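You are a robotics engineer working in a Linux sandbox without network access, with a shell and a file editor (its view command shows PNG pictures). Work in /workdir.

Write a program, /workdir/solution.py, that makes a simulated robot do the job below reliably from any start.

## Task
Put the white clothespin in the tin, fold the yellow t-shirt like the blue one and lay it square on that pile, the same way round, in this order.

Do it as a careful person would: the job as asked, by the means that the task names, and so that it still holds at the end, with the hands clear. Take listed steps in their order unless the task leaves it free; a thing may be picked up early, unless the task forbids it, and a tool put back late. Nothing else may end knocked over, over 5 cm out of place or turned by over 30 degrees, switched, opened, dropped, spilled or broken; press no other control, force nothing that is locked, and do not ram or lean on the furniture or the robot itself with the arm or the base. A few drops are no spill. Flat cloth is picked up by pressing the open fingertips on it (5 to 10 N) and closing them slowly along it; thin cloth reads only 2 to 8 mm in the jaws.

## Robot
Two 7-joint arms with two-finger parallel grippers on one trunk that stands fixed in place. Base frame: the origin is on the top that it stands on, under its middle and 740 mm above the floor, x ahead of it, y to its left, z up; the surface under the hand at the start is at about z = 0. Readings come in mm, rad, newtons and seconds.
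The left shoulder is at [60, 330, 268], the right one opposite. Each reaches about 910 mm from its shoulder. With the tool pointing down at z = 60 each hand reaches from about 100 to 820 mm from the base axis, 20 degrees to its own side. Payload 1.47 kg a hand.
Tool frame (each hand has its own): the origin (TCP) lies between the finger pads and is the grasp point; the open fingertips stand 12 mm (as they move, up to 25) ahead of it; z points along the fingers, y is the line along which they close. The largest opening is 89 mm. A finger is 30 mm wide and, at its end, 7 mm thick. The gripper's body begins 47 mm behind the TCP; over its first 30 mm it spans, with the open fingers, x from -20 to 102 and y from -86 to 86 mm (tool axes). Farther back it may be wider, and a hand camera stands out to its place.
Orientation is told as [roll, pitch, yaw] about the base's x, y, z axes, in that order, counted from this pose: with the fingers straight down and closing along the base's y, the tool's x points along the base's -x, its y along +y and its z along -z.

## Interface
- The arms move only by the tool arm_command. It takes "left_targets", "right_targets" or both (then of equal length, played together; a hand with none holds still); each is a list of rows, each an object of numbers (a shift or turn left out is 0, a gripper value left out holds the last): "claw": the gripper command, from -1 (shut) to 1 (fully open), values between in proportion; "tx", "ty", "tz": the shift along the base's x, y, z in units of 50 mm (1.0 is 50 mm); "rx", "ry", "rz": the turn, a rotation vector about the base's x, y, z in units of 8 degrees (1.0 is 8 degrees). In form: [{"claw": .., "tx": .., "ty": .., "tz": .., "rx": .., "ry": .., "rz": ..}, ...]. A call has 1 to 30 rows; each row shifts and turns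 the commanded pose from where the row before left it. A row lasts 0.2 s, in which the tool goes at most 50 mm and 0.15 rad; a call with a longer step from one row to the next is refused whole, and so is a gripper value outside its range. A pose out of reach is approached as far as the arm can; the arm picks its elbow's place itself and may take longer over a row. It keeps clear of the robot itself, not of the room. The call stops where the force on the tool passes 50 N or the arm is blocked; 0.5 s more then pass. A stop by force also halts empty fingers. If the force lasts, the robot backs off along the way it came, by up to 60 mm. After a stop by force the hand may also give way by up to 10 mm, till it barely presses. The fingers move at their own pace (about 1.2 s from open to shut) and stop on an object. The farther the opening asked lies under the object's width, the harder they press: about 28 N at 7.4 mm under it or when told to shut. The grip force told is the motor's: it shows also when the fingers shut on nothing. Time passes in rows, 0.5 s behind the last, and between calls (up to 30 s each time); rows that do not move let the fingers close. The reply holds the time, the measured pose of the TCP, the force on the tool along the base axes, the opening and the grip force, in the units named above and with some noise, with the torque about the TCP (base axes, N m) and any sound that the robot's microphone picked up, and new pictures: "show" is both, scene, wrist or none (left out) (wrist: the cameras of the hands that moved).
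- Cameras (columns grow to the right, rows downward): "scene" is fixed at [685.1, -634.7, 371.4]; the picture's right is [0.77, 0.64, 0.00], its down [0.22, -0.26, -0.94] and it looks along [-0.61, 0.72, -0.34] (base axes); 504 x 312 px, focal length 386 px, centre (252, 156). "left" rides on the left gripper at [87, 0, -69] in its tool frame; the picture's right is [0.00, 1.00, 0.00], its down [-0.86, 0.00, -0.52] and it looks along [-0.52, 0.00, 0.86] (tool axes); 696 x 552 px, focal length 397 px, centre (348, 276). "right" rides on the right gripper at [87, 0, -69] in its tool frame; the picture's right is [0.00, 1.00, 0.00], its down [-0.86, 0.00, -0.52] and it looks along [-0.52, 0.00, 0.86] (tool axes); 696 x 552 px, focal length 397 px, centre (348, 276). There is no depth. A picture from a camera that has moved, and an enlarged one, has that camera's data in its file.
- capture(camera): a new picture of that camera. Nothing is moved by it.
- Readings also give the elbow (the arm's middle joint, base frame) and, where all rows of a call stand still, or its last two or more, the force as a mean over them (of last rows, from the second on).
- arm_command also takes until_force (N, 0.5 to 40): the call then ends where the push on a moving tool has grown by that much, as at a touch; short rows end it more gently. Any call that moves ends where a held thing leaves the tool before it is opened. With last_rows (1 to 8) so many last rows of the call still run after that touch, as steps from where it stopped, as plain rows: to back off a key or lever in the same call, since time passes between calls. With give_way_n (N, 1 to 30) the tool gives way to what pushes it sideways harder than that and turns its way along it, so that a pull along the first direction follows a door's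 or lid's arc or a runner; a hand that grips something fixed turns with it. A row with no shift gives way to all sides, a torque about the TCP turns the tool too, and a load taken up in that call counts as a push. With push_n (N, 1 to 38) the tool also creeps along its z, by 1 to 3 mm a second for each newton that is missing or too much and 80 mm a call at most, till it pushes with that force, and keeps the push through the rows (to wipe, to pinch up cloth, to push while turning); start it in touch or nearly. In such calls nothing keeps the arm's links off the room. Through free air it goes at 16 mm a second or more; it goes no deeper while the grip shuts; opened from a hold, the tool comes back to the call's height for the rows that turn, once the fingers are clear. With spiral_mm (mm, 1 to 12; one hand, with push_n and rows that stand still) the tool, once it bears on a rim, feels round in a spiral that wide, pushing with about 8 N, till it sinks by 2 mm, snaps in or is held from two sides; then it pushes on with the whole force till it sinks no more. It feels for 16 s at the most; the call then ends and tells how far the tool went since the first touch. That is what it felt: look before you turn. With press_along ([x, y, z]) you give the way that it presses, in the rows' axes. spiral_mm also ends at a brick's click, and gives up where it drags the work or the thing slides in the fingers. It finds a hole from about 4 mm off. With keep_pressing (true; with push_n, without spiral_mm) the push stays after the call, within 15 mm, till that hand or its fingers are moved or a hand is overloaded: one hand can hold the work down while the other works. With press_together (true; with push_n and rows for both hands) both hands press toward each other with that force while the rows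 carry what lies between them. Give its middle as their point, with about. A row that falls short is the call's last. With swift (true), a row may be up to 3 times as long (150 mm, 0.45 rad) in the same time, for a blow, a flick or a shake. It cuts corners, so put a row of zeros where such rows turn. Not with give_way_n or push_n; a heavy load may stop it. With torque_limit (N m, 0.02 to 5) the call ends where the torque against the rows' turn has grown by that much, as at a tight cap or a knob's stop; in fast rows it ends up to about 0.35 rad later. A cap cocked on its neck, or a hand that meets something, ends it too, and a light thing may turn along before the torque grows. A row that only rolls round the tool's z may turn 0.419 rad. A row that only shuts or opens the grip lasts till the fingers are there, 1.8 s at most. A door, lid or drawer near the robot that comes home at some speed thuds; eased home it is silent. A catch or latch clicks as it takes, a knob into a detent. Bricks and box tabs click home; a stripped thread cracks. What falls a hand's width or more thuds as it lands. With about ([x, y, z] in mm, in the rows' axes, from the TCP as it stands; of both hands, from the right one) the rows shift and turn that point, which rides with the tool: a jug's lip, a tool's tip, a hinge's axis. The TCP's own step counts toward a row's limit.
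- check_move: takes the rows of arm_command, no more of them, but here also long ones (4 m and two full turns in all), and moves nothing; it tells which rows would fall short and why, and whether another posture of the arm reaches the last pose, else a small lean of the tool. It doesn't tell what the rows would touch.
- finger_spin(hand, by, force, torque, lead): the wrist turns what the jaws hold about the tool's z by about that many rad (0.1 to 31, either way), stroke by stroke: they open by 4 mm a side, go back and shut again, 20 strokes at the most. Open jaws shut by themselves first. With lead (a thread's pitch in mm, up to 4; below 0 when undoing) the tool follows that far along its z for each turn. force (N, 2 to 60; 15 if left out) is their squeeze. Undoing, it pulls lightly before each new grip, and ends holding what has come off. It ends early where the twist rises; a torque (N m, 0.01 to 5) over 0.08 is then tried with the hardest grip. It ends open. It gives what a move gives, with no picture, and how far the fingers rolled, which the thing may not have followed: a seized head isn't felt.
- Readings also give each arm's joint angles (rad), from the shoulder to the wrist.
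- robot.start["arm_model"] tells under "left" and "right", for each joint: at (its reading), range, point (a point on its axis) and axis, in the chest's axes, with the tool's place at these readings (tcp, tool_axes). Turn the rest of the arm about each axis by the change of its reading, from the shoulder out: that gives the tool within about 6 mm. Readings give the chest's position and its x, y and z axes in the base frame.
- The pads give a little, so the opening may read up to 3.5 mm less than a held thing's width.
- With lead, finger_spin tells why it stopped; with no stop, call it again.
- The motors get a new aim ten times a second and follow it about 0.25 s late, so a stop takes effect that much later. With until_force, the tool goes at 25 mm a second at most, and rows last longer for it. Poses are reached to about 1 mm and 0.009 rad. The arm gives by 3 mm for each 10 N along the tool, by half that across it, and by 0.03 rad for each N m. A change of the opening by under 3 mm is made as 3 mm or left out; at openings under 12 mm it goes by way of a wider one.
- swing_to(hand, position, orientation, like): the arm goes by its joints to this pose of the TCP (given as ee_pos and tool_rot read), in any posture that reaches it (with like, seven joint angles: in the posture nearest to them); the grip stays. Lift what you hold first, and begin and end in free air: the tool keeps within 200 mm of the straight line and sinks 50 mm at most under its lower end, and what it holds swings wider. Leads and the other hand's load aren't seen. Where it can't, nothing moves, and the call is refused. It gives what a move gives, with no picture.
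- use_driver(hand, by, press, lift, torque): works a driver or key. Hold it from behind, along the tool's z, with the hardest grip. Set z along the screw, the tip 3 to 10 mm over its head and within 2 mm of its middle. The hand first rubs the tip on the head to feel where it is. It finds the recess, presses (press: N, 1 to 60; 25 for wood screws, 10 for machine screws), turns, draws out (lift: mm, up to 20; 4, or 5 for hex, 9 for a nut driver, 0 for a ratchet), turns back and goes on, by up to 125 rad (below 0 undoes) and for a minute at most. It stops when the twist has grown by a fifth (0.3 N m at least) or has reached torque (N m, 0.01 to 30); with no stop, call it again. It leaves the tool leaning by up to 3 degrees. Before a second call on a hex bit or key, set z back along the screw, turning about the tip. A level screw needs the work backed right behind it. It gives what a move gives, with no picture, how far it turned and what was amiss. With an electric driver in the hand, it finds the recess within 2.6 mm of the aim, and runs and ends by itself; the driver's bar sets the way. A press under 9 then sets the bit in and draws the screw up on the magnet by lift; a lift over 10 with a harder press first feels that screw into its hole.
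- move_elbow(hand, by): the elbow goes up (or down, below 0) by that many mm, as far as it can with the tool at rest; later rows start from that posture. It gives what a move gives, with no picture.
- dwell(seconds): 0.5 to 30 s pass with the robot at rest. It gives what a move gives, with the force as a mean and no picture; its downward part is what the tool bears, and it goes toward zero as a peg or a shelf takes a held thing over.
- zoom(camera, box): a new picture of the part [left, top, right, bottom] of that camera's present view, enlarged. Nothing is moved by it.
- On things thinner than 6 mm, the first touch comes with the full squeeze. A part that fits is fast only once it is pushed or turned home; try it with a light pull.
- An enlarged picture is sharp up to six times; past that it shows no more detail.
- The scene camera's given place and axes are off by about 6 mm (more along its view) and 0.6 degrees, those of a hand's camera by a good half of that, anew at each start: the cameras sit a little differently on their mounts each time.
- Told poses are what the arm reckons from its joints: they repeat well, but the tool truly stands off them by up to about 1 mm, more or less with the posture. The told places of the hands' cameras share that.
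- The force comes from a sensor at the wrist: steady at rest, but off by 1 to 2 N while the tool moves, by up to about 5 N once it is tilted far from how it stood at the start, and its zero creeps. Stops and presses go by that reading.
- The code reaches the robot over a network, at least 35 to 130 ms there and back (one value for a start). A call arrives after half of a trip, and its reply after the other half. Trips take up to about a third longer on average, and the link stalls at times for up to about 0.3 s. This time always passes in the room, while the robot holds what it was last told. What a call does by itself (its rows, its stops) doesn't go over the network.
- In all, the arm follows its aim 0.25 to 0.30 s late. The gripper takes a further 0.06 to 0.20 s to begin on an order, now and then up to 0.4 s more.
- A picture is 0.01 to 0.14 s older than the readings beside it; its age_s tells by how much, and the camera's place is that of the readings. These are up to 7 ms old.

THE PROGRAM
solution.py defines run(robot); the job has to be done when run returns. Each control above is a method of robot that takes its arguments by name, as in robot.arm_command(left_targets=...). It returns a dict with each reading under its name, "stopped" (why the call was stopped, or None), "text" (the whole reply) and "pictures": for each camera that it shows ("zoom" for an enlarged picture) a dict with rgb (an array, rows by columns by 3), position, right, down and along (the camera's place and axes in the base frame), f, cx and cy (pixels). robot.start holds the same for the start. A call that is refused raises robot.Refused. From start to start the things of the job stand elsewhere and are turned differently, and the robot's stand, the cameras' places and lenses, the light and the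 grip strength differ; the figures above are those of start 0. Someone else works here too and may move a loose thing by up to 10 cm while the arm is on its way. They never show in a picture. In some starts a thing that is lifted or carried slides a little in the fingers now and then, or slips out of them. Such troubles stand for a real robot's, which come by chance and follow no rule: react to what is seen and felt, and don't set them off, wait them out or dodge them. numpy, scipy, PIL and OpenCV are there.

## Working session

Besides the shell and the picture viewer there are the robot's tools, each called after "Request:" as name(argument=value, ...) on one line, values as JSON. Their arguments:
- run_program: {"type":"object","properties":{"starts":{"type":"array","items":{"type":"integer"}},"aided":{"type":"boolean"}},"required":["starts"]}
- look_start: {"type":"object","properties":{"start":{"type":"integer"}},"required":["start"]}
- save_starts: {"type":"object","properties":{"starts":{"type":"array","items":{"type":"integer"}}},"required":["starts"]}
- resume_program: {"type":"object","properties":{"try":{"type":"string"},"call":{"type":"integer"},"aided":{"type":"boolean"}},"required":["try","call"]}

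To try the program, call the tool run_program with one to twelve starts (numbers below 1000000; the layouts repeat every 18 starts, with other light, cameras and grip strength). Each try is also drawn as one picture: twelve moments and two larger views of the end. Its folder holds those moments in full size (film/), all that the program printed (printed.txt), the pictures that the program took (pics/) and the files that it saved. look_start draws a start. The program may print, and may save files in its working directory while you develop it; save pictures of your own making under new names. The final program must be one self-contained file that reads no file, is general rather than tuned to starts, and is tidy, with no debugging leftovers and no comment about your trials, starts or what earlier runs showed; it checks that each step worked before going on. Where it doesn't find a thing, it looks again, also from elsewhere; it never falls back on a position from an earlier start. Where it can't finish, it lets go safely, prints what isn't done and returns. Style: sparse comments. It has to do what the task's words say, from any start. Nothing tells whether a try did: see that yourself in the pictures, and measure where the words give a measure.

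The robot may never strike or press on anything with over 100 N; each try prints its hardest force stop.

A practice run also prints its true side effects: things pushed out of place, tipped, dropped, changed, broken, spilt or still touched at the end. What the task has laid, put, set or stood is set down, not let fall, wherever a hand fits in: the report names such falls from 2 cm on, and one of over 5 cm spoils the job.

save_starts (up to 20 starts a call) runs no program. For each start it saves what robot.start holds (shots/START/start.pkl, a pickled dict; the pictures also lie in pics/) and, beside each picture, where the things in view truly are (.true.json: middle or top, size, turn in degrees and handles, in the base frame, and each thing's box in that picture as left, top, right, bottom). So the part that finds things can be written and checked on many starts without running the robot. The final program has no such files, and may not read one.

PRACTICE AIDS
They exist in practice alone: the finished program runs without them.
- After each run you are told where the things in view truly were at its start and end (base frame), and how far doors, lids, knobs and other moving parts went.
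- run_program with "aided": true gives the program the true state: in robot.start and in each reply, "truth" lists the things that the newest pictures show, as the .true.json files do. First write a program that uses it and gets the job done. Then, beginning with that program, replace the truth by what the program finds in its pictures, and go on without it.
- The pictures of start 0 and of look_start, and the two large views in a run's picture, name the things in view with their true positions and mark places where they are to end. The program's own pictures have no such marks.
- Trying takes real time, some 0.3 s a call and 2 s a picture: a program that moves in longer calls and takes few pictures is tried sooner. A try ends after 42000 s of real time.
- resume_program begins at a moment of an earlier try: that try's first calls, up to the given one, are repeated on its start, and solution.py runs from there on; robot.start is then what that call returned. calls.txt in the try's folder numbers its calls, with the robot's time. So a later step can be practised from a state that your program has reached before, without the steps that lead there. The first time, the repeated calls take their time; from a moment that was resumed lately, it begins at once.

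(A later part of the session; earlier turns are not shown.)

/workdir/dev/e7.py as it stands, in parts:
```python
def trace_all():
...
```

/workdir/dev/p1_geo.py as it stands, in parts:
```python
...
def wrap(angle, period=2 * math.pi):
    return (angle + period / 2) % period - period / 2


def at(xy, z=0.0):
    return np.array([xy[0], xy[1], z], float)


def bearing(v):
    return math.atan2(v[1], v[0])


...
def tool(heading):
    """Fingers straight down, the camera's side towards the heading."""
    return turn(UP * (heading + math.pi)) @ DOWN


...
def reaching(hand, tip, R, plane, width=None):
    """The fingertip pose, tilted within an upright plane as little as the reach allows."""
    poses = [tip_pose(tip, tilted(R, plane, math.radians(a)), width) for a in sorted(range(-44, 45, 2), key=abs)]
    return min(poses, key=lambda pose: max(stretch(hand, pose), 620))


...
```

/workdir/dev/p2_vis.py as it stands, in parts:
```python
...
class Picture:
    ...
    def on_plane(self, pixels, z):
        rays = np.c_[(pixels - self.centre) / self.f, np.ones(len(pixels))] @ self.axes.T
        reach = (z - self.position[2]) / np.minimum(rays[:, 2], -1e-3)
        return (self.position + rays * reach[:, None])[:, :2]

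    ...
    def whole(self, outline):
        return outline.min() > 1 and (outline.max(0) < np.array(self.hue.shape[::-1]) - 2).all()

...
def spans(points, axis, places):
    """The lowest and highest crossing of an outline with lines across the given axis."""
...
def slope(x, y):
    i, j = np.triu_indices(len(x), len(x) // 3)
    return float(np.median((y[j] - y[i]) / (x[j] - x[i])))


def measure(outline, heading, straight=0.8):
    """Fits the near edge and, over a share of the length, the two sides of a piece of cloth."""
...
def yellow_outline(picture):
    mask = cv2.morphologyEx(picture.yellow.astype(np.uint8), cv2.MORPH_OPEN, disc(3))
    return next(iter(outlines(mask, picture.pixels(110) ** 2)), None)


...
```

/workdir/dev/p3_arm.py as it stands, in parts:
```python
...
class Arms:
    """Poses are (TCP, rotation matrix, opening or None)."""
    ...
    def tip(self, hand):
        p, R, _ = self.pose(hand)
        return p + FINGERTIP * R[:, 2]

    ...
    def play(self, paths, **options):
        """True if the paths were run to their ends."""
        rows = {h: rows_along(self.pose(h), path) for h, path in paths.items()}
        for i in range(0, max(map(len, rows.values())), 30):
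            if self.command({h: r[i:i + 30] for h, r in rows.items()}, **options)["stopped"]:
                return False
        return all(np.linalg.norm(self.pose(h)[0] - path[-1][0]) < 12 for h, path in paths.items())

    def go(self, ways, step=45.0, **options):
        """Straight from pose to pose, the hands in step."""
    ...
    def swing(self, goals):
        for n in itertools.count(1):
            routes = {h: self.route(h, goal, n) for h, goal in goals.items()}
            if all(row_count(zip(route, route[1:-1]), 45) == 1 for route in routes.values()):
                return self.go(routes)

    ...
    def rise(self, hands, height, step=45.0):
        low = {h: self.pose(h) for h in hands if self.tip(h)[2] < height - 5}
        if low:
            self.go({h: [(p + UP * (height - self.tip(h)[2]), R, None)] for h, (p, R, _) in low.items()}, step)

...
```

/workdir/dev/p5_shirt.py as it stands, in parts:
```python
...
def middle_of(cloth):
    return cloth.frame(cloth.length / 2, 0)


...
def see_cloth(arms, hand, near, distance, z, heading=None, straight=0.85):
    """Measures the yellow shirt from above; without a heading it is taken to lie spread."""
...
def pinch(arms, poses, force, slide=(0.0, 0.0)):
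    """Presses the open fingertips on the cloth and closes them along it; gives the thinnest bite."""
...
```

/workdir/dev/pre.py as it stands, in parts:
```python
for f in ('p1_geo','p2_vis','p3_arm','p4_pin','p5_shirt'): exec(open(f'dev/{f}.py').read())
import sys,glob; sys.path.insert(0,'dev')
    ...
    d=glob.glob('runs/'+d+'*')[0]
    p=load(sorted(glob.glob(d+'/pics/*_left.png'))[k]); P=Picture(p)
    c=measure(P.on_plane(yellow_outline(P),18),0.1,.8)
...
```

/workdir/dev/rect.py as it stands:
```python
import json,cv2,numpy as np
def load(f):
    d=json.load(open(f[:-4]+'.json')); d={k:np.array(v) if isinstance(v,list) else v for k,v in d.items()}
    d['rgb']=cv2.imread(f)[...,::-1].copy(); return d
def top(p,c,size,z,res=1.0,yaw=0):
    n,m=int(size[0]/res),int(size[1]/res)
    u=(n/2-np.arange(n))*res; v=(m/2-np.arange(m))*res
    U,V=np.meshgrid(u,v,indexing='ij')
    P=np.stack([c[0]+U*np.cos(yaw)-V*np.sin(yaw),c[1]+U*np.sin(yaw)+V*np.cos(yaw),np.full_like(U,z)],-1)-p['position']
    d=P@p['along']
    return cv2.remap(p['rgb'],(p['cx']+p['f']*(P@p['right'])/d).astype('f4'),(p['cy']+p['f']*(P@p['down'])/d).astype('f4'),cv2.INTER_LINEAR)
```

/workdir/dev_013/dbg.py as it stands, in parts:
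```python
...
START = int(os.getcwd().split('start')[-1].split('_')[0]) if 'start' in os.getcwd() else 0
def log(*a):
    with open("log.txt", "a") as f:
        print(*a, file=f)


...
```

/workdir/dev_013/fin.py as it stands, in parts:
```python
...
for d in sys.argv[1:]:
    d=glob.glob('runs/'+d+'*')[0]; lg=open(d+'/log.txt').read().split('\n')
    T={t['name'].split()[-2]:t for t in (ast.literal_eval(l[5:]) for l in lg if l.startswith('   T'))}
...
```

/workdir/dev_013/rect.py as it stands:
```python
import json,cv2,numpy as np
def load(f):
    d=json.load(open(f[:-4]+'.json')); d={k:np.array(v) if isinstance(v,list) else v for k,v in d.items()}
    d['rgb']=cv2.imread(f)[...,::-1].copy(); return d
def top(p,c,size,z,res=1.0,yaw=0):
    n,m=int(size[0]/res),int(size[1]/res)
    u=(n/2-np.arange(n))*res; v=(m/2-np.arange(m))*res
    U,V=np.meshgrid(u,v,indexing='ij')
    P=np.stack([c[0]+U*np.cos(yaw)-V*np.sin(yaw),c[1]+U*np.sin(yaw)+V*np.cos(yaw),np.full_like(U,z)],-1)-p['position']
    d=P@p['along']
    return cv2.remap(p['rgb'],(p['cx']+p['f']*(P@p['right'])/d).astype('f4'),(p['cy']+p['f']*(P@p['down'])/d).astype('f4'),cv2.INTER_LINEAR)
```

View /workdir/out/b.png

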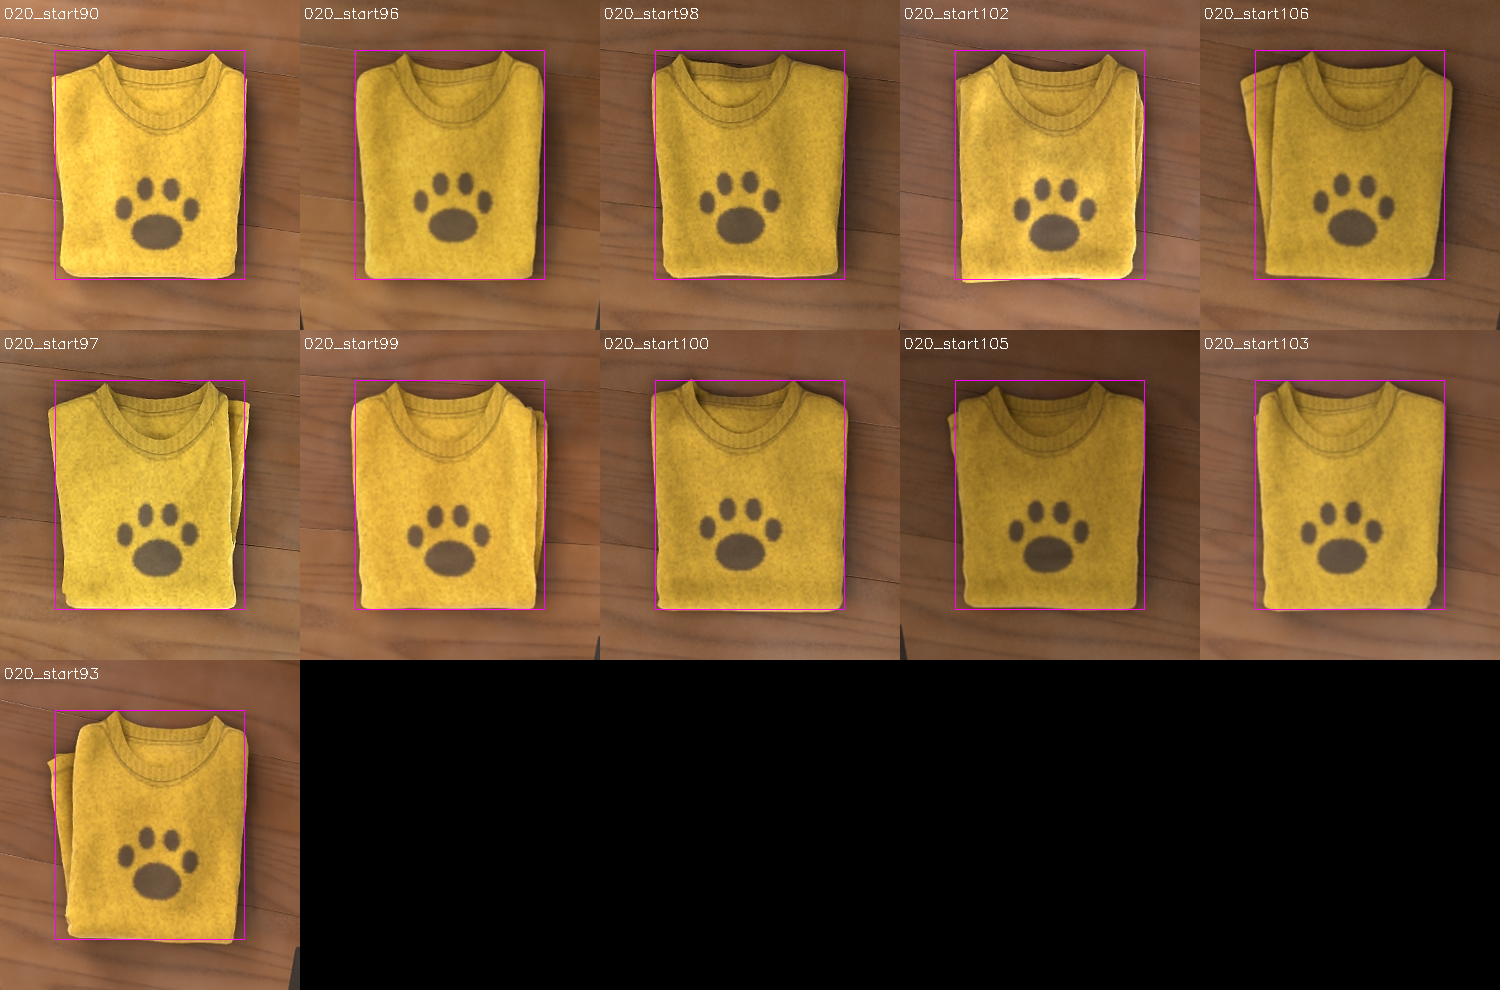

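```bash
cd /workdir; cat > dev/strip.py <<'EOF'
for f in ('p1_geo','p2_vis','p3_arm','p4_pin','p5_shirt'): exec(open(f'dev/{f}.py').read())
import sys,glob,re; sys.path.insert(0,'dev')
from rect import load, top
ims=[]
for d in sys.argv[1:]:
    d=glob.glob('runs/'+d+'*')[0]
    best=None
    for f in sorted(glob.glob(d+'/pics/*_left.png')):
        p=load(f); P=Picture(p); o=yellow_outline(P)
        if o is None or not P.whole(o): continue
        c=measure(P.on_plane(o,5),0.1,.85)
        if c.length>400 and c.width<200 and np.ptp(c.outline[:,1])<230: best=p,c
    p,c=best
    us=np.array([30,80,130,180,216,260,310,360,400]); s=spans(c.outline,0,us)
    lg=[l for l in open(d+'/log.txt') if "['push_n']  l" in l and ' r [' in l]
    print(d[5:],'mid',s.mean(1).round().astype(int),'w',np.diff(s)[:,0].round().astype(int)); print('      ',lg[-1].strip()[10:] if lg else '')
    im=top(p,middle_of(c),(480,240),5,1.0,c.frame.heading); h,w=im.shape[:2]
    cv2.line(im,(w//2,0),(w//2,h),(255,0,255),1); cv2.line(im,(0,h//2+7),(w,h//2+7),(255,0,255),1); cv2.putText(im,d[5:],(3,18),0,.5,(255,255,255),1); ims.append(im)
while len(ims)>6 and len(ims)%6: ims.append(ims[0]*0)
cv2.imwrite('out/b.png',np.vstack([np.hstack(ims[i:i+6]) for i in range(0,len(ims),6)])[...,::-1])
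EOF
python3 dev/strip.py 020_start90 020_start96 020_start98 020_start102 020_start106 020_start97 020_start99 020_start100 020_start105 020_start103 020_start93
```

```text
020_start90 mid [1 1 0 0 0 0 0 3 2] w [183 178 175 175 175 173 169 171 170]
       4 ['push_n']  l [391, 42, 5] f=[0.0, -0.5, 6.5] w=8.8 r [409, -73, 5] f=[-1.2, 0.8, 7.6] w=9.2
020_start96 mid [-1 -1  0  0  0  0  0  0 -1] w [166 166 166 166 166 168 168 170 172]
       5 ['push_n']  l [387, 37, 4] f=[-0.9, 0.5, 7.8] w=7.6 r [404, -74, 4] f=[0.1, 1.7, 6.5] w=7.6
020_start98 mid [ 2  2  1  1  1  0 -1 -3 -2] w [167 170 172 173 174 173 174 177 178]
       7 ['push_n']  l [396, 66, 5] f=[0.7, -0.6, 6.3] w=8.1 r [409, -51, 5] f=[0.3, 0.4, 6.5] w=7.2
020_start102 mid [0 1 0 0 0 0 0 1 0] w [178 177 177 176 177 174 172 171 167]
       1 ['push_n']  l [387, 47, 4] f=[-0.9, 0.0, 8.1] w=7.1 r [406, -70, 5] f=[-0.9, 0.4, 6.2] w=8.7
020_start106 mid [ 6  4  2  0  0 -2 -2 -1 -2] w [174 172 171 170 168 168 168 168 167]
       1 ['push_n']  l [402, 65, 5] f=[0.7, 0.1, 6.4] w=7.3 r [419, -46, 5] f=[-0.1, 0.1, 7.9] w=7.6
020_start97 mid [-6 -4  1  0  0  1  1  4  4] w [177 179 170 172 171 167 162 158 159]
       7 ['push_n']  l [333, 47, 5] f=[1.6, 0.4, 7.2] w=8.1 r [349, -65, 5] f=[-0.4, -0.2, 6.7] w=8.4
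020_start99 mid [0 0 0 1 1 0 0 1 0] w [182 177 176 175 173 173 175 176 176]
       0 ['push_n']  l [393, 48, 5] f=[0.0, -0.4, 6.5] w=7.6 r [401, -67, 5] f=[0.1, 0.4, 6.6] w=8.0
020_start100 mid [ 3  1  0  0 -1 -1 -1 -2 -2] w [183 185 186 186 186 183 180 181 177]
       9 ['push_n']  l [405, 197, 5] f=[-1.1, -0.5, 6.9] w=7.6 r [422, 70, 5] f=[0.5, 0.4, 7.8] w=7.6
020_start105 mid [ 3  1  0 -1 -1 -1  0 -1  0] w [174 174 173 174 175 173 171 168 167]
       3 ['push_n']  l [405, 195, 4] f=[-0.6, 0.9, 8.6] w=7.2 r [421, 78, 5] f=[1.3, 1.2, 6.1] w=8.0
020_start103 mid [ 2  2  2  1  0 -1 -1 -2 -2] w [170 172 172 174 173 171 169 170 170]
       2 ['push_n']  l [394, 65, 5] f=[-0.3, 0.4, 8.4] w=7.5 r [411, -49, 5] f=[1.1, 0.9, 7.4] w=7.5
020_start93 mid [ 2  1  1  0  0 -1 -2 -2 -2] w [177 174 172 172 169 166 166 167 163]
       4 ['push_n']  l [405, 198, 4] f=[1.0, -0.8, 5.9] w=7.5 r [421, 86, 4] f=[0.6, 0.4, 6.3] w=7.2
```

View /workdir/out/b.png

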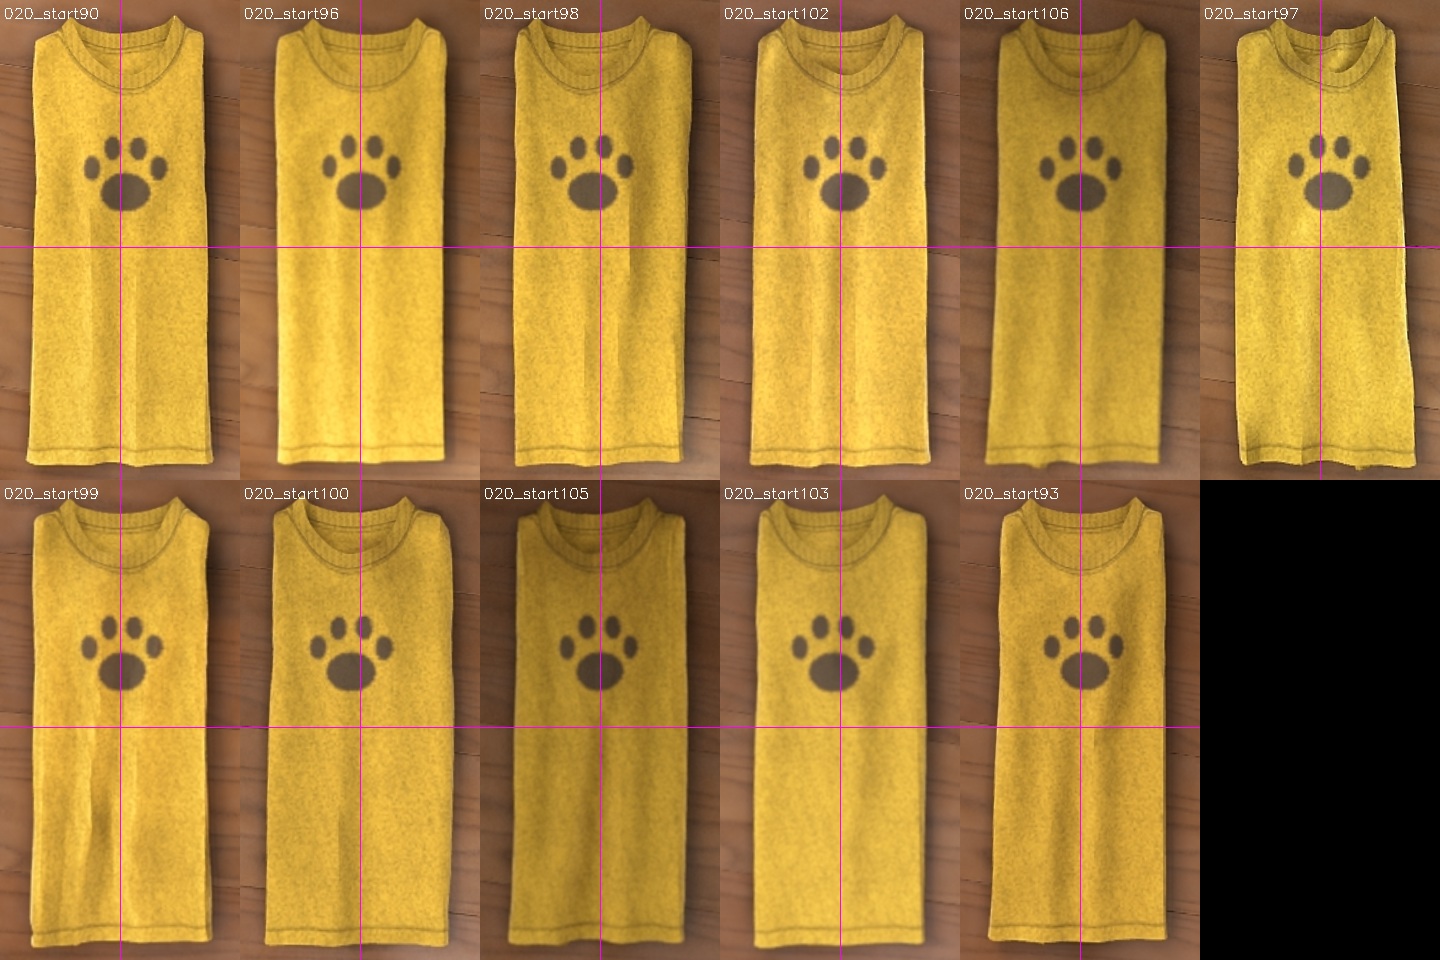

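```bash
cd /workdir; grep -v "^   T" runs/020_start102/log.txt | head -60 | cut -c1-200; cat runs/020_start102/printed.txt; for f in dev/e[1-6].py; do echo "== $f"; grep -E "^def |^#" $f | head -20; done
```

```text
None
5.7 w16   l [305, 330, 367] f=[-0.2, 0.2, 0.2] w=88.8 r [305, -200, 367] f=[0.0, 0.0, 0.1] w=88.8
   find_pin None
   find_tin Tin(F(283,213,-66) 128x87 lane -9)
   find_pin F(243,-371,-6)
7.8 w26   l [350, 396, 304] f=[0.0, -0.2, 0.0] w=88.8
11.4 w37   r [269, 177, 152] f=[-0.3, 0.2, 0.1] w=88.8
   find_tin Tin(F(279,208,-66) 125x85 lane -9)
16.9 w56   r [230, -368, 137] f=[0.2, 0.0, 0.1] w=88.8
   find_pin F(242,-372,-8)
   way_down right F(242,-372,-8) checks 1 heading -8 pitch 0.00 roll 0.00
18.8 w63   r [241, -373, 71] f=[-0.2, -0.2, -0.1] w=60.0
   find_pin F(242,-372,-8)
20.8 w69   r [242, -372, 36] f=[0.1, -0.2, 0.2] w=32.0
23.0 w76 ['until_force'] stopped in row 7 (right hand): the force on the tool changed by as much as was a r [241, -371, 19] f=[0.1, -0.2, -0.2] w=32.0
24.5 w79   r [242, -371, 19] f=[0.0, 0.0, 0.0] w=0.0
25.6 w83   r [241, -371, 57] f=[0.0, 0.0, -0.2] w=0.0
   pick_pin False
26.7 w85   r [241, -372, 130] f=[0.0, -0.3, -0.2] w=0.0
30.6 w95   l [305, 330, 366] f=[0.0, 0.1, -0.2] w=88.8 r [305, -200, 367] f=[-0.2, -0.2, 0.0] w=88.8
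   find_pin None
   find_tin Tin(F(283,212,-67) 128x87 lane -9)
   find_pin F(241,-373,-7)
33.0 w105   r [351, -397, 305] f=[-0.1, 0.1, 0.0] w=88.8
36.4 w114   l [250, 230, 152] f=[-0.2, -0.2, 0.1] w=88.8
   find_tin Tin(F(279,209,-66) 125x85 lane -9)
41.2 w128   l [231, -336, 132] f=[-0.4, -0.1, 0.4] w=88.8
   find_pin F(243,-372,-7)
   way_down left F(243,-372,-7) checks 6 heading -7 pitch 0.00 roll 0.12
44.5 w139   l [243, -371, 71] f=[-0.2, 0.0, 0.4] w=60.0
   find_pin F(242,-371,-7)
46.1 w145   l [243, -370, 37] f=[0.1, 0.2, -0.1] w=32.0
48.6 w150 ['until_force']  l [242, -371, 5] f=[0.1, 0.3, 0.3] w=32.0
50.1 w157   l [243, -371, 7] f=[0.1, -0.7, 2.0] w=15.6
51.5 w162   l [242, -370, 54] f=[-0.1, 0.0, -0.4] w=15.6
   pick_pin True
   way_down left F(271,206,-66) checks 1 heading -66 pitch 0.00 roll 0.00
56.2 w180   l [272, 206, 56] f=[0.0, 0.3, 0.0] w=15.6
   find_tin Tin(F(279,207,-66) 121x84 lane -9)
57.2 w187   l [271, 206, 57] f=[-0.1, 0.0, 0.0] w=15.6
59.6 w196 ['until_force']  l [271, 205, 19] f=[0.4, 0.1, -0.1] w=15.6
61.5 w206 ['until_force'] stopped in row 6 (left hand): the force on the tool changed by as much as was as l [272, 205, 10] f=[-0.1, 0.3, 0.3] w=15.6
62.8 w210   l [272, 205, 10] f=[0.0, 0.3, -0.1] w=26.0
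64.4 w214   l [271, 206, 57] f=[-0.6, 0.2, 0.1] w=26.0
   set_pin_down True
65.5 w217   l [270, 206, 130] f=[-0.4, 0.4, 0.0] w=26.0
68.7 w226   l [246, 227, 151] f=[-0.3, 0.0, -0.1] w=88.8
   find_pin F(273,207,-67)
   find_tin Tin(F(279,209,-66) 125x85 lane -8)
   pin_is_in_tin True
72.4 w237   l [443, 481, 371] f=[-0.6, -0.1, -0.2] w=88.8 r [443, -30, 371] f=[0.0, 0.0, 0.0] w=88.8
   find_blue F(511,308,0)
75.8 w246   r [350, -396, 305] f=[0.0, 0.1, -0.1] w=88.8
78.2 w254   l [477, 308, 284] f=[-0.2, 0.0, -0.1] w=88.8
   find_pile Cloth(F(405,285,9) 215x174 v -89..90)
   find_blue F(512,304,0)
82.4 w267   l [442, 479, 372] f=[-0.4, -0.2, -0.1] w=88.8 r [442, -30, 371] f=[-0.1, 0.0, -0.2] w=88.8
   find_yellow F(374,100,0)
86.7 w281   r [350, -396, 305] f=[0.0, 0.0, -0.1] w=88.8
89.9 w292   l [349, 101, 445] f=[-0.1, -0.2, -0.2] w=88.8
== dev/e1.py
def run(robot):
== dev/e2.py
def tcp(tip, R):
def pinch(b, spots, R, w0, steps=4, force=7):
def fold_under(b, spots, R, inward, H, top, end, tilt, stretch, zend=8):
def run(robot):
== dev/e3.py
def tcp(tip, R):
def yellow(b):
def pinch(b, spots, R, w0, mode, z=34, force=7):
def fold_under(b, spots, R, inward, H, top, end, stretch, zend=8, pics=True):
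def run(robot):
== dev/e4.py
def yellow(b):
def pinch(b, spots, R, w0, z=30, force=7):
def fold_under(b, spots, R, inward, H, top, end, stretch, zend=8, pause=False, toe=0., wo=26):
def run(robot):
== dev/e5.py
def view_pose(target, heading, pitch=0.35, distance=340, row=200):
def variant():
def truth(b):
def run(robot):
== dev/e6.py
def run(robot):
```

```bash
cd /workdir; for s in 93 106 97 99 90 102; do echo == $s; tail -32 runs/020_start$s/calls.txt | cut -c1-110 | grep -n -E "capture|push_n" ; done; ls runs; nproc; free -g
```

```text
== 93
5:84 164.1 s capture
8:87 168.3 s capture
11:90 172.4 s capture
31:110 207.7 s capture
== 106
6:89 152.2 s capture
9:92 155.9 s capture
12:95 159.4 s capture
31:114 191.5 s capture
== 97
5:95 157.3 s capture
8:98 160.2 s capture
11:101 163.1 s capture
31:121 194.9 s capture
== 99
6:85 162.2 s capture
9:88 165.4 s capture
12:91 169.1 s capture
31:110 202.8 s capture
== 90
5:86 160.5 s capture
8:89 163.8 s capture
11:92 167.1 s capture
31:112 201.7 s capture
== 102
5:105 183.7 s capture
8:108 186.7 s capture
11:111 189.7 s capture
31:131 223.9 s capture
002_start2
003_start9
004_start3
004_start7
004_start9
005_start13
005_start16
005_start2
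005_start3
005_start4
005_start8
005_start9
006_start0
006_start1
006_start12
006_start13
006_start2
006_start3
006_start4
006_start5
006_start6
006_start7
006_start8
006_start9
007_start4
008_start4
009_start4
010_start18
010_start23
010_start25
010_start32
012_start36
012_start41
012_start43
012_start48
012_start50
012_start52
013_start55
013_start56
013_start57
013_start58
013_start59
013_start60
013_start61
013_start62
013_start63
013_start64
013_start67
013_start71
014_start73
014_start77
014_start78
014_start79
014_start80
014_start86
014_start88
015_start24
015_start26
015_start6
015_start8
016_start25
016_start43
016_start61
016_start7
017_start63
018_start63
019_start63
020_start100
020_start102
020_start103
020_start104
020_start105
020_start106
020_start90
020_start93
020_start96
020_start97
020_start98
020_start99
2
               total        used        free      shared  buff/cache   available
Mem:               3           0           3           0           0           3
Swap:              0           0           0
```

```bash
cd /workdir; cat > dev/t13.py <<'EOF'
for f in ('p1_geo','p2_vis','p3_arm','p4_pin','p5_shirt'): exec(open(f'dev/{f}.py').read())
import sys,glob,re; sys.path.insert(0,'dev')
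from rect import load, top
def collar(cloth):
    end = cloth.outline[cloth.outline[:, 0] > cloth.length - 85]
    a = cv2.convexHull(end.astype(np.float32))[:, 0]
    b = np.roll(a, -1, 0)
    mid = (end[:, 1].min() + end[:, 1].max()) / 2
    across = ((a[:, 1] < mid) != (b[:, 1] < mid))
    i = np.argmax(across * (a[:, 0] + b[:, 0]))
    return (a[i,1]+b[i,1])/2 - mid, np.linalg.norm(a[i]-b[i]), math.degrees(wrap(bearing(a[i]-b[i])+math.pi/2, math.pi)), np.ptp(end[:,1])
for d in sys.argv[1:]:
    fs=sorted(glob.glob(d+'/pics/*_left.png')); out=[]
    for f in fs[-8:]:
        p=load(f); P=Picture(p); o=yellow_outline(P)
        if o is None or not P.whole(o): continue
        c=measure(P.on_plane(o,5),0.1,.85)
        if c.length>400 and c.width<200 and np.ptp(c.outline[:,1])<230: out=[collar(c)]
        elif c.length<300 and out:
            z = 60 if f==fs[-1] else 18
            c=measure(P.on_plane(o,z),0.1,.8); out.append(collar(c))
    print(d[5:].ljust(14),' | '.join('off %+3.0f span %3.0f ang %+5.1f w %3.0f'%o for o in out), ' s', [round(-2*(o[0]-out[0][0])) for o in out[1:]])
EOF
python3 dev/t13.py runs/020* runs/013*
```

```text
020_start100   off +11 span 103 ang  -0.9 w 181 | off  +7 span 102 ang  -0.4 w 199 | off  +6 span 102 ang  -1.0 w 198 | off  +9 span 100 ang  +0.9 w 200  s [8, 9, 4]
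020_start102   off  -2 span 104 ang  +0.9 w 171 | off  -3 span 105 ang  +0.1 w 190 | off  -7 span 106 ang  -0.4 w 190 | off  +5 span 105 ang  +2.5 w 199  s [3, 10, -13]
020_start103   off +12 span 104 ang  +2.2 w 173 | off +14 span 102 ang  -0.2 w 193 | off +11 span 102 ang  -0.4 w 193 | off +21 span 101 ang  +1.8 w 200  s [-3, 3, -17]
020_start104   off  +0 span 102 ang  +2.1 w 172  s []
020_start105   off  +6 span 101 ang  +1.6 w 170 | off  +1 span 101 ang  +2.2 w 199 | off  +1 span  99 ang  +2.2 w 198 | off +12 span 100 ang  +3.2 w 198  s [9, 10, -14]
020_start106   off  +2 span 105 ang  -1.1 w 170 | off -16 span 104 ang  -2.2 w 213 | off -17 span 103 ang  -2.7 w 212 | off  -3 span 102 ang  -0.1 w 201  s [37, 39, 10]
020_start90    off  -3 span 104 ang  +0.8 w 172 | off -12 span 106 ang  +0.2 w 196 | off -10 span 105 ang  +0.6 w 196 | off  -2 span 106 ang  +3.9 w 213  s [17, 14, -2]
020_start93    off  +1 span 104 ang  +0.1 w 167 | off -17 span 102 ang  -2.6 w 202 | off -18 span 100 ang  -3.4 w 201 | off -12 span 100 ang  -1.4 w 196  s [36, 39, 26]
020_start96    off  -4 span 103 ang  +0.3 w 173 | off  -5 span  99 ang  +1.1 w 189 | off  -4 span 100 ang  +1.7 w 189 | off  -2 span  99 ang  +2.7 w 195  s [3, 0, -4]
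020_start97    off -12 span  95 ang  +0.9 w 159 | off  -9 span 105 ang  +0.8 w 203 | off  -7 span 104 ang  +0.9 w 202 | off  -2 span 104 ang  +3.5 w 212  s [-6, -9, -20]
020_start98    off +15 span 103 ang  +0.5 w 179 | off +18 span 104 ang  -0.5 w 197 | off +17 span 103 ang  -0.5 w 198 | off +20 span 102 ang  +3.7 w 199  s [-5, -4, -9]
020_start99    off  -3 span 109 ang  +0.2 w 178 | off  +2 span 101 ang  +0.4 w 197 | off  +3 span 104 ang  -0.1 w 198 | off +12 span 104 ang  +3.2 w 215  s [-9, -11, -29]
013_start55    off  +4 span 104 ang  +0.6 w 175 | off  +6 span 102 ang  +1.0 w 190 | off +14 span  99 ang  +8.1 w 197  s [-4, -19]
013_start56    off  +5 span 101 ang  +0.3 w 175 | off  +7 span 103 ang  +0.6 w 205 | off +10 span 101 ang  +4.3 w 207  s [-3, -10]
013_start57    off  +7 span  97 ang  +0.5 w 172 | off  +2 span 104 ang  +0.5 w 205 | off +15 span 104 ang  +6.1 w 209  s [10, -15]
013_start58    off  +1 span  96 ang  +0.2 w 169 | off  -9 span  98 ang  -0.1 w 192 | off  -3 span 102 ang  +3.8 w 202  s [19, 8]
013_start59    off +10 span 107 ang  +0.3 w 169 | off +16 span 102 ang  +2.1 w 187 | off +19 span 100 ang  +5.3 w 189  s [-12, -18]
013_start60      s []
013_start61    off  -4 span 105 ang  +0.9 w 173 | off  -4 span 102 ang  +2.8 w 197 | off  +1 span  91 ang  +9.4 w 203  s [1, -10]
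013_start62      s []
013_start63    off  -2 span 101 ang  +0.7 w 167 | off  -6 span  92 ang  +0.1 w 184 | off  -0 span  96 ang  +5.2 w 195  s [8, -3]
013_start64    off  +5 span 104 ang  -0.7 w 170 | off  -5 span 102 ang  -1.2 w 201 | off  +5 span 103 ang  +4.9 w 199  s [20, 0]
013_start67    off +14 span 106 ang  +5.1 w 170 | off +16 span  95 ang  +2.2 w 188 | off +20 span  97 ang  +4.7 w 186 | off +24 span  97 ang +17.7 w 196  s [-4, -11, -20]
013_start71    off  +9 span 105 ang  +2.1 w 163 | off +11 span 101 ang  +2.9 w 193 | off +17 span 101 ang  +8.1 w 196  s [-3, -15]
```

```bash
cd /workdir; cat > dev/t14.py <<'EOF'
exec(open('dev/t13.py').read().split('for d in')[0])
rows=[]
for d in sys.argv[1:]:
    fs=sorted(glob.glob(d+'/pics/*_left.png')); st=None; pk=[]
    for f in fs[-8:-1]:
        p=load(f); P=Picture(p); o=yellow_outline(P)
        if o is None or not P.whole(o): continue
        c=measure(P.on_plane(o,5),0.1,.85)
        if c.length>400 and c.width<200 and np.ptp(c.outline[:,1])<230: st=c; pk=[]
        elif c.length<300 and st: pk.append(measure(P.on_plane(o,18),0.1,.8))
    if not pk: continue
    s=np.mean([-2*(collar(c)[0]-collar(st)[0]) for c in pk[:2]])
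    e=spans(st.outline,0,np.array([20,40,60,190,216,240,360,380,400])); m=e.mean(1).reshape(3,3).mean(1); w=np.diff(e)[:,0].reshape(3,3).mean(1)
    vs=np.linspace(-60,60,13); hs=math.degrees(slope(vs,spans(st.outline,1,vs)[:,0]))
    c=pk[0]; vs=np.linspace(-60,60,13); fs_=math.degrees(c.frame.heading-st.frame.heading-slope(vs,spans(c.outline,1,vs)[:,0]))
    e2=spans(c.outline,0,np.array([25,c.length-55]))
    rows.append((s,m[0]-m[2],m[1]-(m[0]+m[2])/2,hs,collar(st)[2],collar(st)[0]))
    print(d[5:].ljust(14),'s %+3.0f  hem-collar %+3.0f bow %+3.0f hemslope %+4.1f collarang %+4.1f collaroff %+3.0f'%rows[-1],'widths',w.round(),'foldline turn %+.1f'%fs_,'edges',e2.round().ravel(),'mid',middle_of(st).round(), 'head %.0f'%math.degrees(st.frame.heading))
R=np.array(rows); print(np.corrcoef(R.T)[0].round(2), R[:,0].mean(), R[:,0].std())
for k in range(1,6):
    A=np.c_[R[:,k],np.ones(len(R))]; x=np.linalg.lstsq(A,R[:,0],rcond=None)[0]; print(k,x.round(2),(R[:,0]-A@x).std().round(1))
EOF
python3 dev/t14.py runs/020* runs/013* runs/012* runs/010*
```

```text
020_start100   s  +9  hem-collar  +5 bow  -2 hemslope -1.2 collarang -0.9 collaroff +11 widths [184. 186. 180.] foldline turn -0.5 edges [-92.  93. -98.  99.] mid [416. 136.] head 7
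020_start102   s  +7  hem-collar  -0 bow  -0 hemslope -0.6 collarang +0.9 collaroff  -2 widths [178. 176. 170.] foldline turn +2.1 edges [-84.  91. -94.  94.] mid [404.  -9.] head 9
020_start103   s  +0  hem-collar  +4 bow  -0 hemslope -1.5 collarang +2.2 collaroff +12 widths [171. 173. 170.] foldline turn +1.3 edges [-86.  87. -95.  94.] mid [407.   9.] head 8
020_start105   s  +9  hem-collar  +4 bow  -2 hemslope -1.7 collarang +1.6 collaroff  +6 widths [174. 175. 168.] foldline turn +0.2 edges [-87.  85. -95. 100.] mid [420. 136.] head 7
020_start106   s +38  hem-collar  +8 bow  -3 hemslope -1.9 collarang -1.1 collaroff  +2 widths [173. 169. 168.] foldline turn -0.3 edges [ -84.   84. -101.  105.] mid [415.  13.] head 8
020_start90    s +15  hem-collar  -2 bow  -2 hemslope +0.2 collarang +0.8 collaroff  -3 widths [181. 175. 171.] foldline turn -1.2 edges [-86.  90. -96.  97.] mid [408. -16.] head 9
020_start93    s +37  hem-collar  +4 bow  -0 hemslope -1.4 collarang +0.1 collaroff  +1 widths [175. 169. 165.] foldline turn +0.5 edges [-87.  86. -98. 102.] mid [420. 146.] head 9
020_start96    s  +2  hem-collar  -1 bow  +0 hemslope +0.3 collarang +0.3 collaroff  -4 widths [166. 167. 171.] foldline turn -1.4 edges [-85.  85. -93.  94.] mid [400. -16.] head 8
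020_start97    s  -7  hem-collar  -9 bow  +1 hemslope +2.0 collarang +0.9 collaroff -12 widths [178. 170. 158.] foldline turn -1.0 edges [-82.  88. -96. 100.] mid [352.  -7.] head 8
020_start98    s  -4  hem-collar  +4 bow  +1 hemslope -1.5 collarang +0.5 collaroff +15 widths [168. 174. 177.] foldline turn -0.2 edges [-87.  87. -97.  98.] mid [408.   9.] head 6
020_start99    s -10  hem-collar  -1 bow  +1 hemslope -0.3 collarang +0.2 collaroff  -3 widths [180. 174. 175.] foldline turn -0.6 edges [-85.  90. -97.  99.] mid [401.  -6.] head 4
013_start55    s  -4  hem-collar  +4 bow  -2 hemslope -1.5 collarang +0.6 collaroff  +4 widths [172. 170. 172.] foldline turn +1.7 edges [-86.  89. -95.  94.] mid [346.  -6.] head 7
013_start56    s  -3  hem-collar  -0 bow  -1 hemslope -0.3 collarang +0.3 collaroff  +5 widths [176. 178. 172.] foldline turn +1.3 edges [ -87.   92. -102.  101.] mid [422. 140.] head 7
013_start57    s +10  hem-collar  +3 bow  -1 hemslope -1.1 collarang +0.5 collaroff  +7 widths [180. 176. 170.] foldline turn -1.4 edges [ -88.   90. -101.  101.] mid [423. 135.] head 7
013_start58    s +19  hem-collar  +2 bow  +0 hemslope -1.2 collarang +0.2 collaroff  +1 widths [179. 173. 168.] foldline turn -1.1 edges [-86.  87. -95.  94.] mid [403. -14.] head 8
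013_start59    s -12  hem-collar  +6 bow  -0 hemslope -1.5 collarang +0.3 collaroff +10 widths [171. 171. 168.] foldline turn -1.4 edges [-87.  85. -92.  93.] mid [418. 139.] head 8
013_start61    s  +1  hem-collar  -2 bow  +0 hemslope +0.4 collarang +0.9 collaroff  -4 widths [175. 176. 170.] foldline turn +0.3 edges [-89.  84. -99.  98.] mid [345. -17.] head 7
013_start63    s  +8  hem-collar  -1 bow  -1 hemslope +0.5 collarang +0.7 collaroff  -2 widths [168. 166. 164.] foldline turn +1.6 edges [-82.  85. -90.  92.] mid [401. -19.] head 8
013_start64    s +20  hem-collar  +7 bow  -1 hemslope -1.2 collarang -0.7 collaroff  +5 widths [171. 170. 165.] foldline turn -0.8 edges [ -85.   84. -100.   98.] mid [417. 143.] head 9
013_start67    s  -8  hem-collar  -8 bow  +1 hemslope +0.7 collarang +5.1 collaroff +14 widths [170. 177. 168.] foldline turn +3.1 edges [-88.  91. -94.  90.] mid [414.   6.] head 6
013_start71    s  -3  hem-collar  +5 bow  -4 hemslope -1.4 collarang +2.1 collaroff  +9 widths [174. 170. 159.] foldline turn -0.0 edges [-85.  85. -94.  96.] mid [421. 136.] head 8
[ 1.    0.41 -0.32 -0.36 -0.46 -0.16] 5.849569634126669 13.638216766382042
1 [1.3  3.95] 12.4
2 [-3.17  3.75] 12.9
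3 [-4.95  2.49] 12.7
4 [-4.93  9.49] 12.1
5 [-0.31  6.95] 13.5
```

```bash
cd /workdir; cp -r dev dev_020; cat > dev/e11run.py <<'EOF'


def collar(cloth):
    end = cloth.outline[cloth.outline[:, 0] > cloth.length - 85]
    a = cv2.convexHull(end.astype(np.float32))[:, 0]
    b = np.roll(a, -1, 0)
    mid = (end[:, 1].min() + end[:, 1].max()) / 2
    i = np.argmax(((a[:, 1] < mid) != (b[:, 1] < mid)) * (a[:, 0] + b[:, 0]))
    return (a[i, 1] + b[i, 1]) / 2, mid, np.ptp(end[:, 1])


def tug(arms, hand, cloth, floor, side, way, mode, inset=25, lift=30, bite=32, force=5, back=55):
    frame, u = cloth.frame, cloth.length - back
    v = collar(cloth)[0] + side * (90 - inset)
    R = tool(frame.heading - math.pi / 2) if mode == 'u' else tool(frame.heading)
    plane = frame.left if mode == 'u' else frame.ahead

    def pose(dv, z, w=0):
        return reaching(hand, at(frame(u, v + side * dv), z), R, plane, w)

    if mode == 'slide':
        arms.swing({hand: pose(0, floor + 110, 20)})
        arms.go({hand: [pose(0, floor + 35, 20)]})
        arms.go({hand: [pose(0, floor + 2, 20)]}, step=4, until_force=force)
        z = arms.tip(hand)[2]
        arms.go({hand: [pose(way, z, 20)]}, step=6)
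        arms.rise([hand], floor + 70)
        return
    pinch(arms, {hand: pose(0, floor + 20, bite)}, force)
    z = arms.tip(hand)[2]
    arms.go({hand: [pose(0, z + lift / 2), pose(way / 2, z + lift), pose(way, z + lift), pose(way, z + 3)]}, step=12)
    arms.play({hand: [pose(way, z + 1, w) for w in (14, 23, bite + 3)]})
    arms.rise([hand], floor + 70)


def run(robot):
    trace_all()
    arms = Arms(robot)
    near, heading, floor, steps = PLAN[START]
    cloth = see_cloth(arms, 'left', np.array(near), 360, floor + 18, heading, .8)
    log('COLLAR', np.round(collar(cloth)))
    for step in steps:
        log('STEP', step)
        tug(arms, 'left', cloth, floor, **step)
        cloth = see_cloth(arms, 'left', middle_of(cloth), 360, floor + 18, cloth.frame.heading, .8)
        log('COLLAR', np.round(collar(cloth)))
    log('END')
EOF
cat > dev/plan.py <<'EOF'
PLAN = {
 106: ((465, 20), .14, 0, [dict(side=1, way=30, mode='u'), dict(side=-1, way=30, mode='u', lift=50), dict(side=1, way=25, mode='slide', force=1.5), dict(side=-1, way=25, mode='v')]),
 99: ((522, 345), .25, 42, [dict(side=-1, way=22, mode='v', inset=30), dict(side=1, way=25, mode='u'), dict(side=-1, way=25, mode='slide', force=1.5)]),
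}
EOF
cat > dev/mk11.sh <<'EOF'
cd /workdir; cat dev/p1_geo.py dev/p2_vis.py dev/p3_arm.py dev/p4_pin.py dev/p5_shirt.py dev/dbg.py dev/e7.py dev/plan.py dev/e11run.py > solution.py
EOF
sh dev/mk11.sh; python3 -c "import solution"; sed -n 86,97p runs/020_start106/calls.txt | cut -c1-100; tail -3 runs/020_start99/calls.txt | cut -c1-100; grep see_cloth runs/020_start106/log.txt runs/020_start99/log.txt; tail -2 runs/020_start106/log.txt | cut -c1-100
```

```text
86 147.9 s arm_command
87 147.9 s check_move
88 152.1 s arm_command
89 152.2 s capture
90 152.3 s check_move
91 155.8 s arm_command
92 155.9 s capture
93 156.0 s check_move
94 159.4 s arm_command
95 159.4 s capture
96 161.8 s arm_command
97 163.2 s arm_command
109 202.7 s arm_command
110 202.8 s capture
111 204.6 s arm_command
runs/020_start106/log.txt:   see_cloth Cloth(F(188,37,7) 450x332 v -259..260)
runs/020_start106/log.txt:   see_cloth Cloth(F(190,15,7) 447x247 v -125..218)
runs/020_start106/log.txt:   see_cloth Cloth(F(197,-21,8) 444x169 v -87..95)
runs/020_start106/log.txt:   see_cloth Cloth(F(350,0,11) 229x191 v -104..111)
runs/020_start106/log.txt:   see_cloth Cloth(F(350,-0,11) 227x187 v -102..110)
runs/020_start106/log.txt:   see_cloth Cloth(F(351,473,-1) 222x185 v -98..103)
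runs/020_start99/log.txt:   see_cloth Cloth(F(187,-65,7) 451x332 v -259..260)
runs/020_start99/log.txt:   see_cloth Cloth(F(185,-55,4) 447x252 v -218..132)
runs/020_start99/log.txt:   see_cloth Cloth(F(181,-25,4) 443x174 v -91..90)
runs/020_start99/log.txt:   see_cloth Cloth(F(331,-15,3) 227x191 v -98..100)
runs/020_start99/log.txt:   see_cloth Cloth(F(333,-15,3) 224x189 v -97..99)
runs/020_start99/log.txt:   see_cloth Cloth(F(419,312,17) 223x198 v -106..107)
193.1 w3689   l [350, 396, 305] f=[-0.7, 0.0, 0.1] w=88.5 r [349, -396, 305] f=[-0.1, 0.4, -0.4] w=8
END
```

Request:
resume_program(try="020_start106", call=95)

```text
start 106: the program ran to its end; ended at 246 s after 51 calls; force stops 0; side effects: none; picture: runs/021_start106/film.png
truly, at the start (base frame, mm): white clothespin middle [73.0, -89.0, 8.0], turned 149.0 degrees; yellow t-shirt middle [416.0, 61.0, 2.0], its own corners (two of the hem, then the upper outer ends) [[166.0, 198.0, 2.0], [207.0, -133.0, 2.0], [561.0, -176.0, 3.0], [499.0, 325.0, 3.0]], the middle of its top edge [617.0, 85.0, 2.0], 100% lying open; folded blue t-shirt middle [464.0, 469.0, 31.0], turned -91.0 degrees; folded green t-shirt middle [462.0, 470.0, 10.0], turned -94.0 degrees; red tin middle [207.0, 375.0, 18.0], turned -76.0 degrees
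truly, at the end (base frame, mm): white clothespin middle [200.0, 373.0, 12.0], turned -77.0 degrees; yellow t-shirt middle [471.0, 22.0, 12.0], its own corners (two of the hem, then the upper outer ends) [[552.0, 134.0, 7.0], [564.0, 34.0, 8.0], [520.0, 12.0, 19.0], [510.0, 18.0, 19.0]], the middle of its top edge [584.0, 11.0, 2.0], 30% lying open; drinking disc middle [375.0, -343.0, 11.0], turned -90.0 degrees; pump motor middle [225.0, -415.0, 11.0], turned -90.0 degrees; pump cover middle [220.0, -352.0, 15.0], turned -90.0 degrees; fountain bowl middle [310.0, -550.0, 30.0], turned -90.0 degrees; spout cup middle [235.0, -278.0, 14.0], turned -90.0 degrees
```

Request:
resume_program(try="020_start99", call=110)

```text
start 99: the program ran to its end; ended at 265 s after 37 calls; force stops 0; side effects: none; picture: runs/022_start99/film.png
truly, at the start (base frame, mm): white clothespin middle [333.0, -267.0, 8.0], turned -17.0 degrees; tin top [316.0, 323.0, 4.0], turned -84.0 degrees; yellow t-shirt middle [416.0, -39.0, 2.0], its own corners (two of the hem, then the upper outer ends) [[166.0, 98.0, 2.0], [206.0, -233.0, 2.0], [561.0, -276.0, 3.0], [499.0, 225.0, 3.0]], the middle of its top edge [617.0, -15.0, 2.0], 100% lying open; red tin middle [316.0, 323.0, 18.0], turned -84.0 degrees; pink clothespin middle [341.0, 335.0, 12.0], turned -81.0 degrees; folded blue t-shirt middle [522.0, 342.0, 31.0], turned -75.0 degrees; spout cup middle [235.0, -378.0, 14.0], turned -90.0 degrees; drinking disc middle [375.0, -443.0, 11.0], turned -90.0 degrees; folded green t-shirt middle [520.0, 352.0, 10.0], turned -78.0 degrees; pump cover middle [220.0, -452.0, 15.0], turned -90.0 degrees
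truly, at the end (base frame, mm): white clothespin middle [308.0, 322.0, 12.0], turned -85.0 degrees; tin top [316.0, 323.0, 4.0], turned -84.0 degrees; yellow t-shirt middle [520.0, 346.0, 53.0], its own corners (two of the hem, then the upper outer ends) [[593.0, 433.0, 46.0], [627.0, 321.0, 46.0], [541.0, 402.0, 52.0], [569.0, 336.0, 47.0]], the middle of its top edge [629.0, 375.0, 43.0], 29% lying open; folded blue t-shirt middle [522.0, 342.0, 31.0], turned -76.0 degrees; folded green t-shirt middle [520.0, 352.0, 10.0], turned -78.0 degrees; drinking disc middle [375.0, -443.0, 11.0], turned -90.0 degrees; spout cup middle [235.0, -378.0, 14.0], turned -90.0 degrees; pump cover middle [220.0, -452.0, 15.0], turned -90.0 degrees; pink clothespin middle [342.0, 335.0, 12.0], turned -81.0 degrees; red tin middle [316.0, 323.0, 18.0], turned -84.0 degrees; pump motor middle [225.0, -515.0, 11.0], turned -90.0 degrees; fountain bowl middle [310.0, -650.0, 30.0], turned -90.0 degrees
```

```bash
cd /workdir; ls runs | tail -3
```

```text
020_start99
021_start106
022_start99
```

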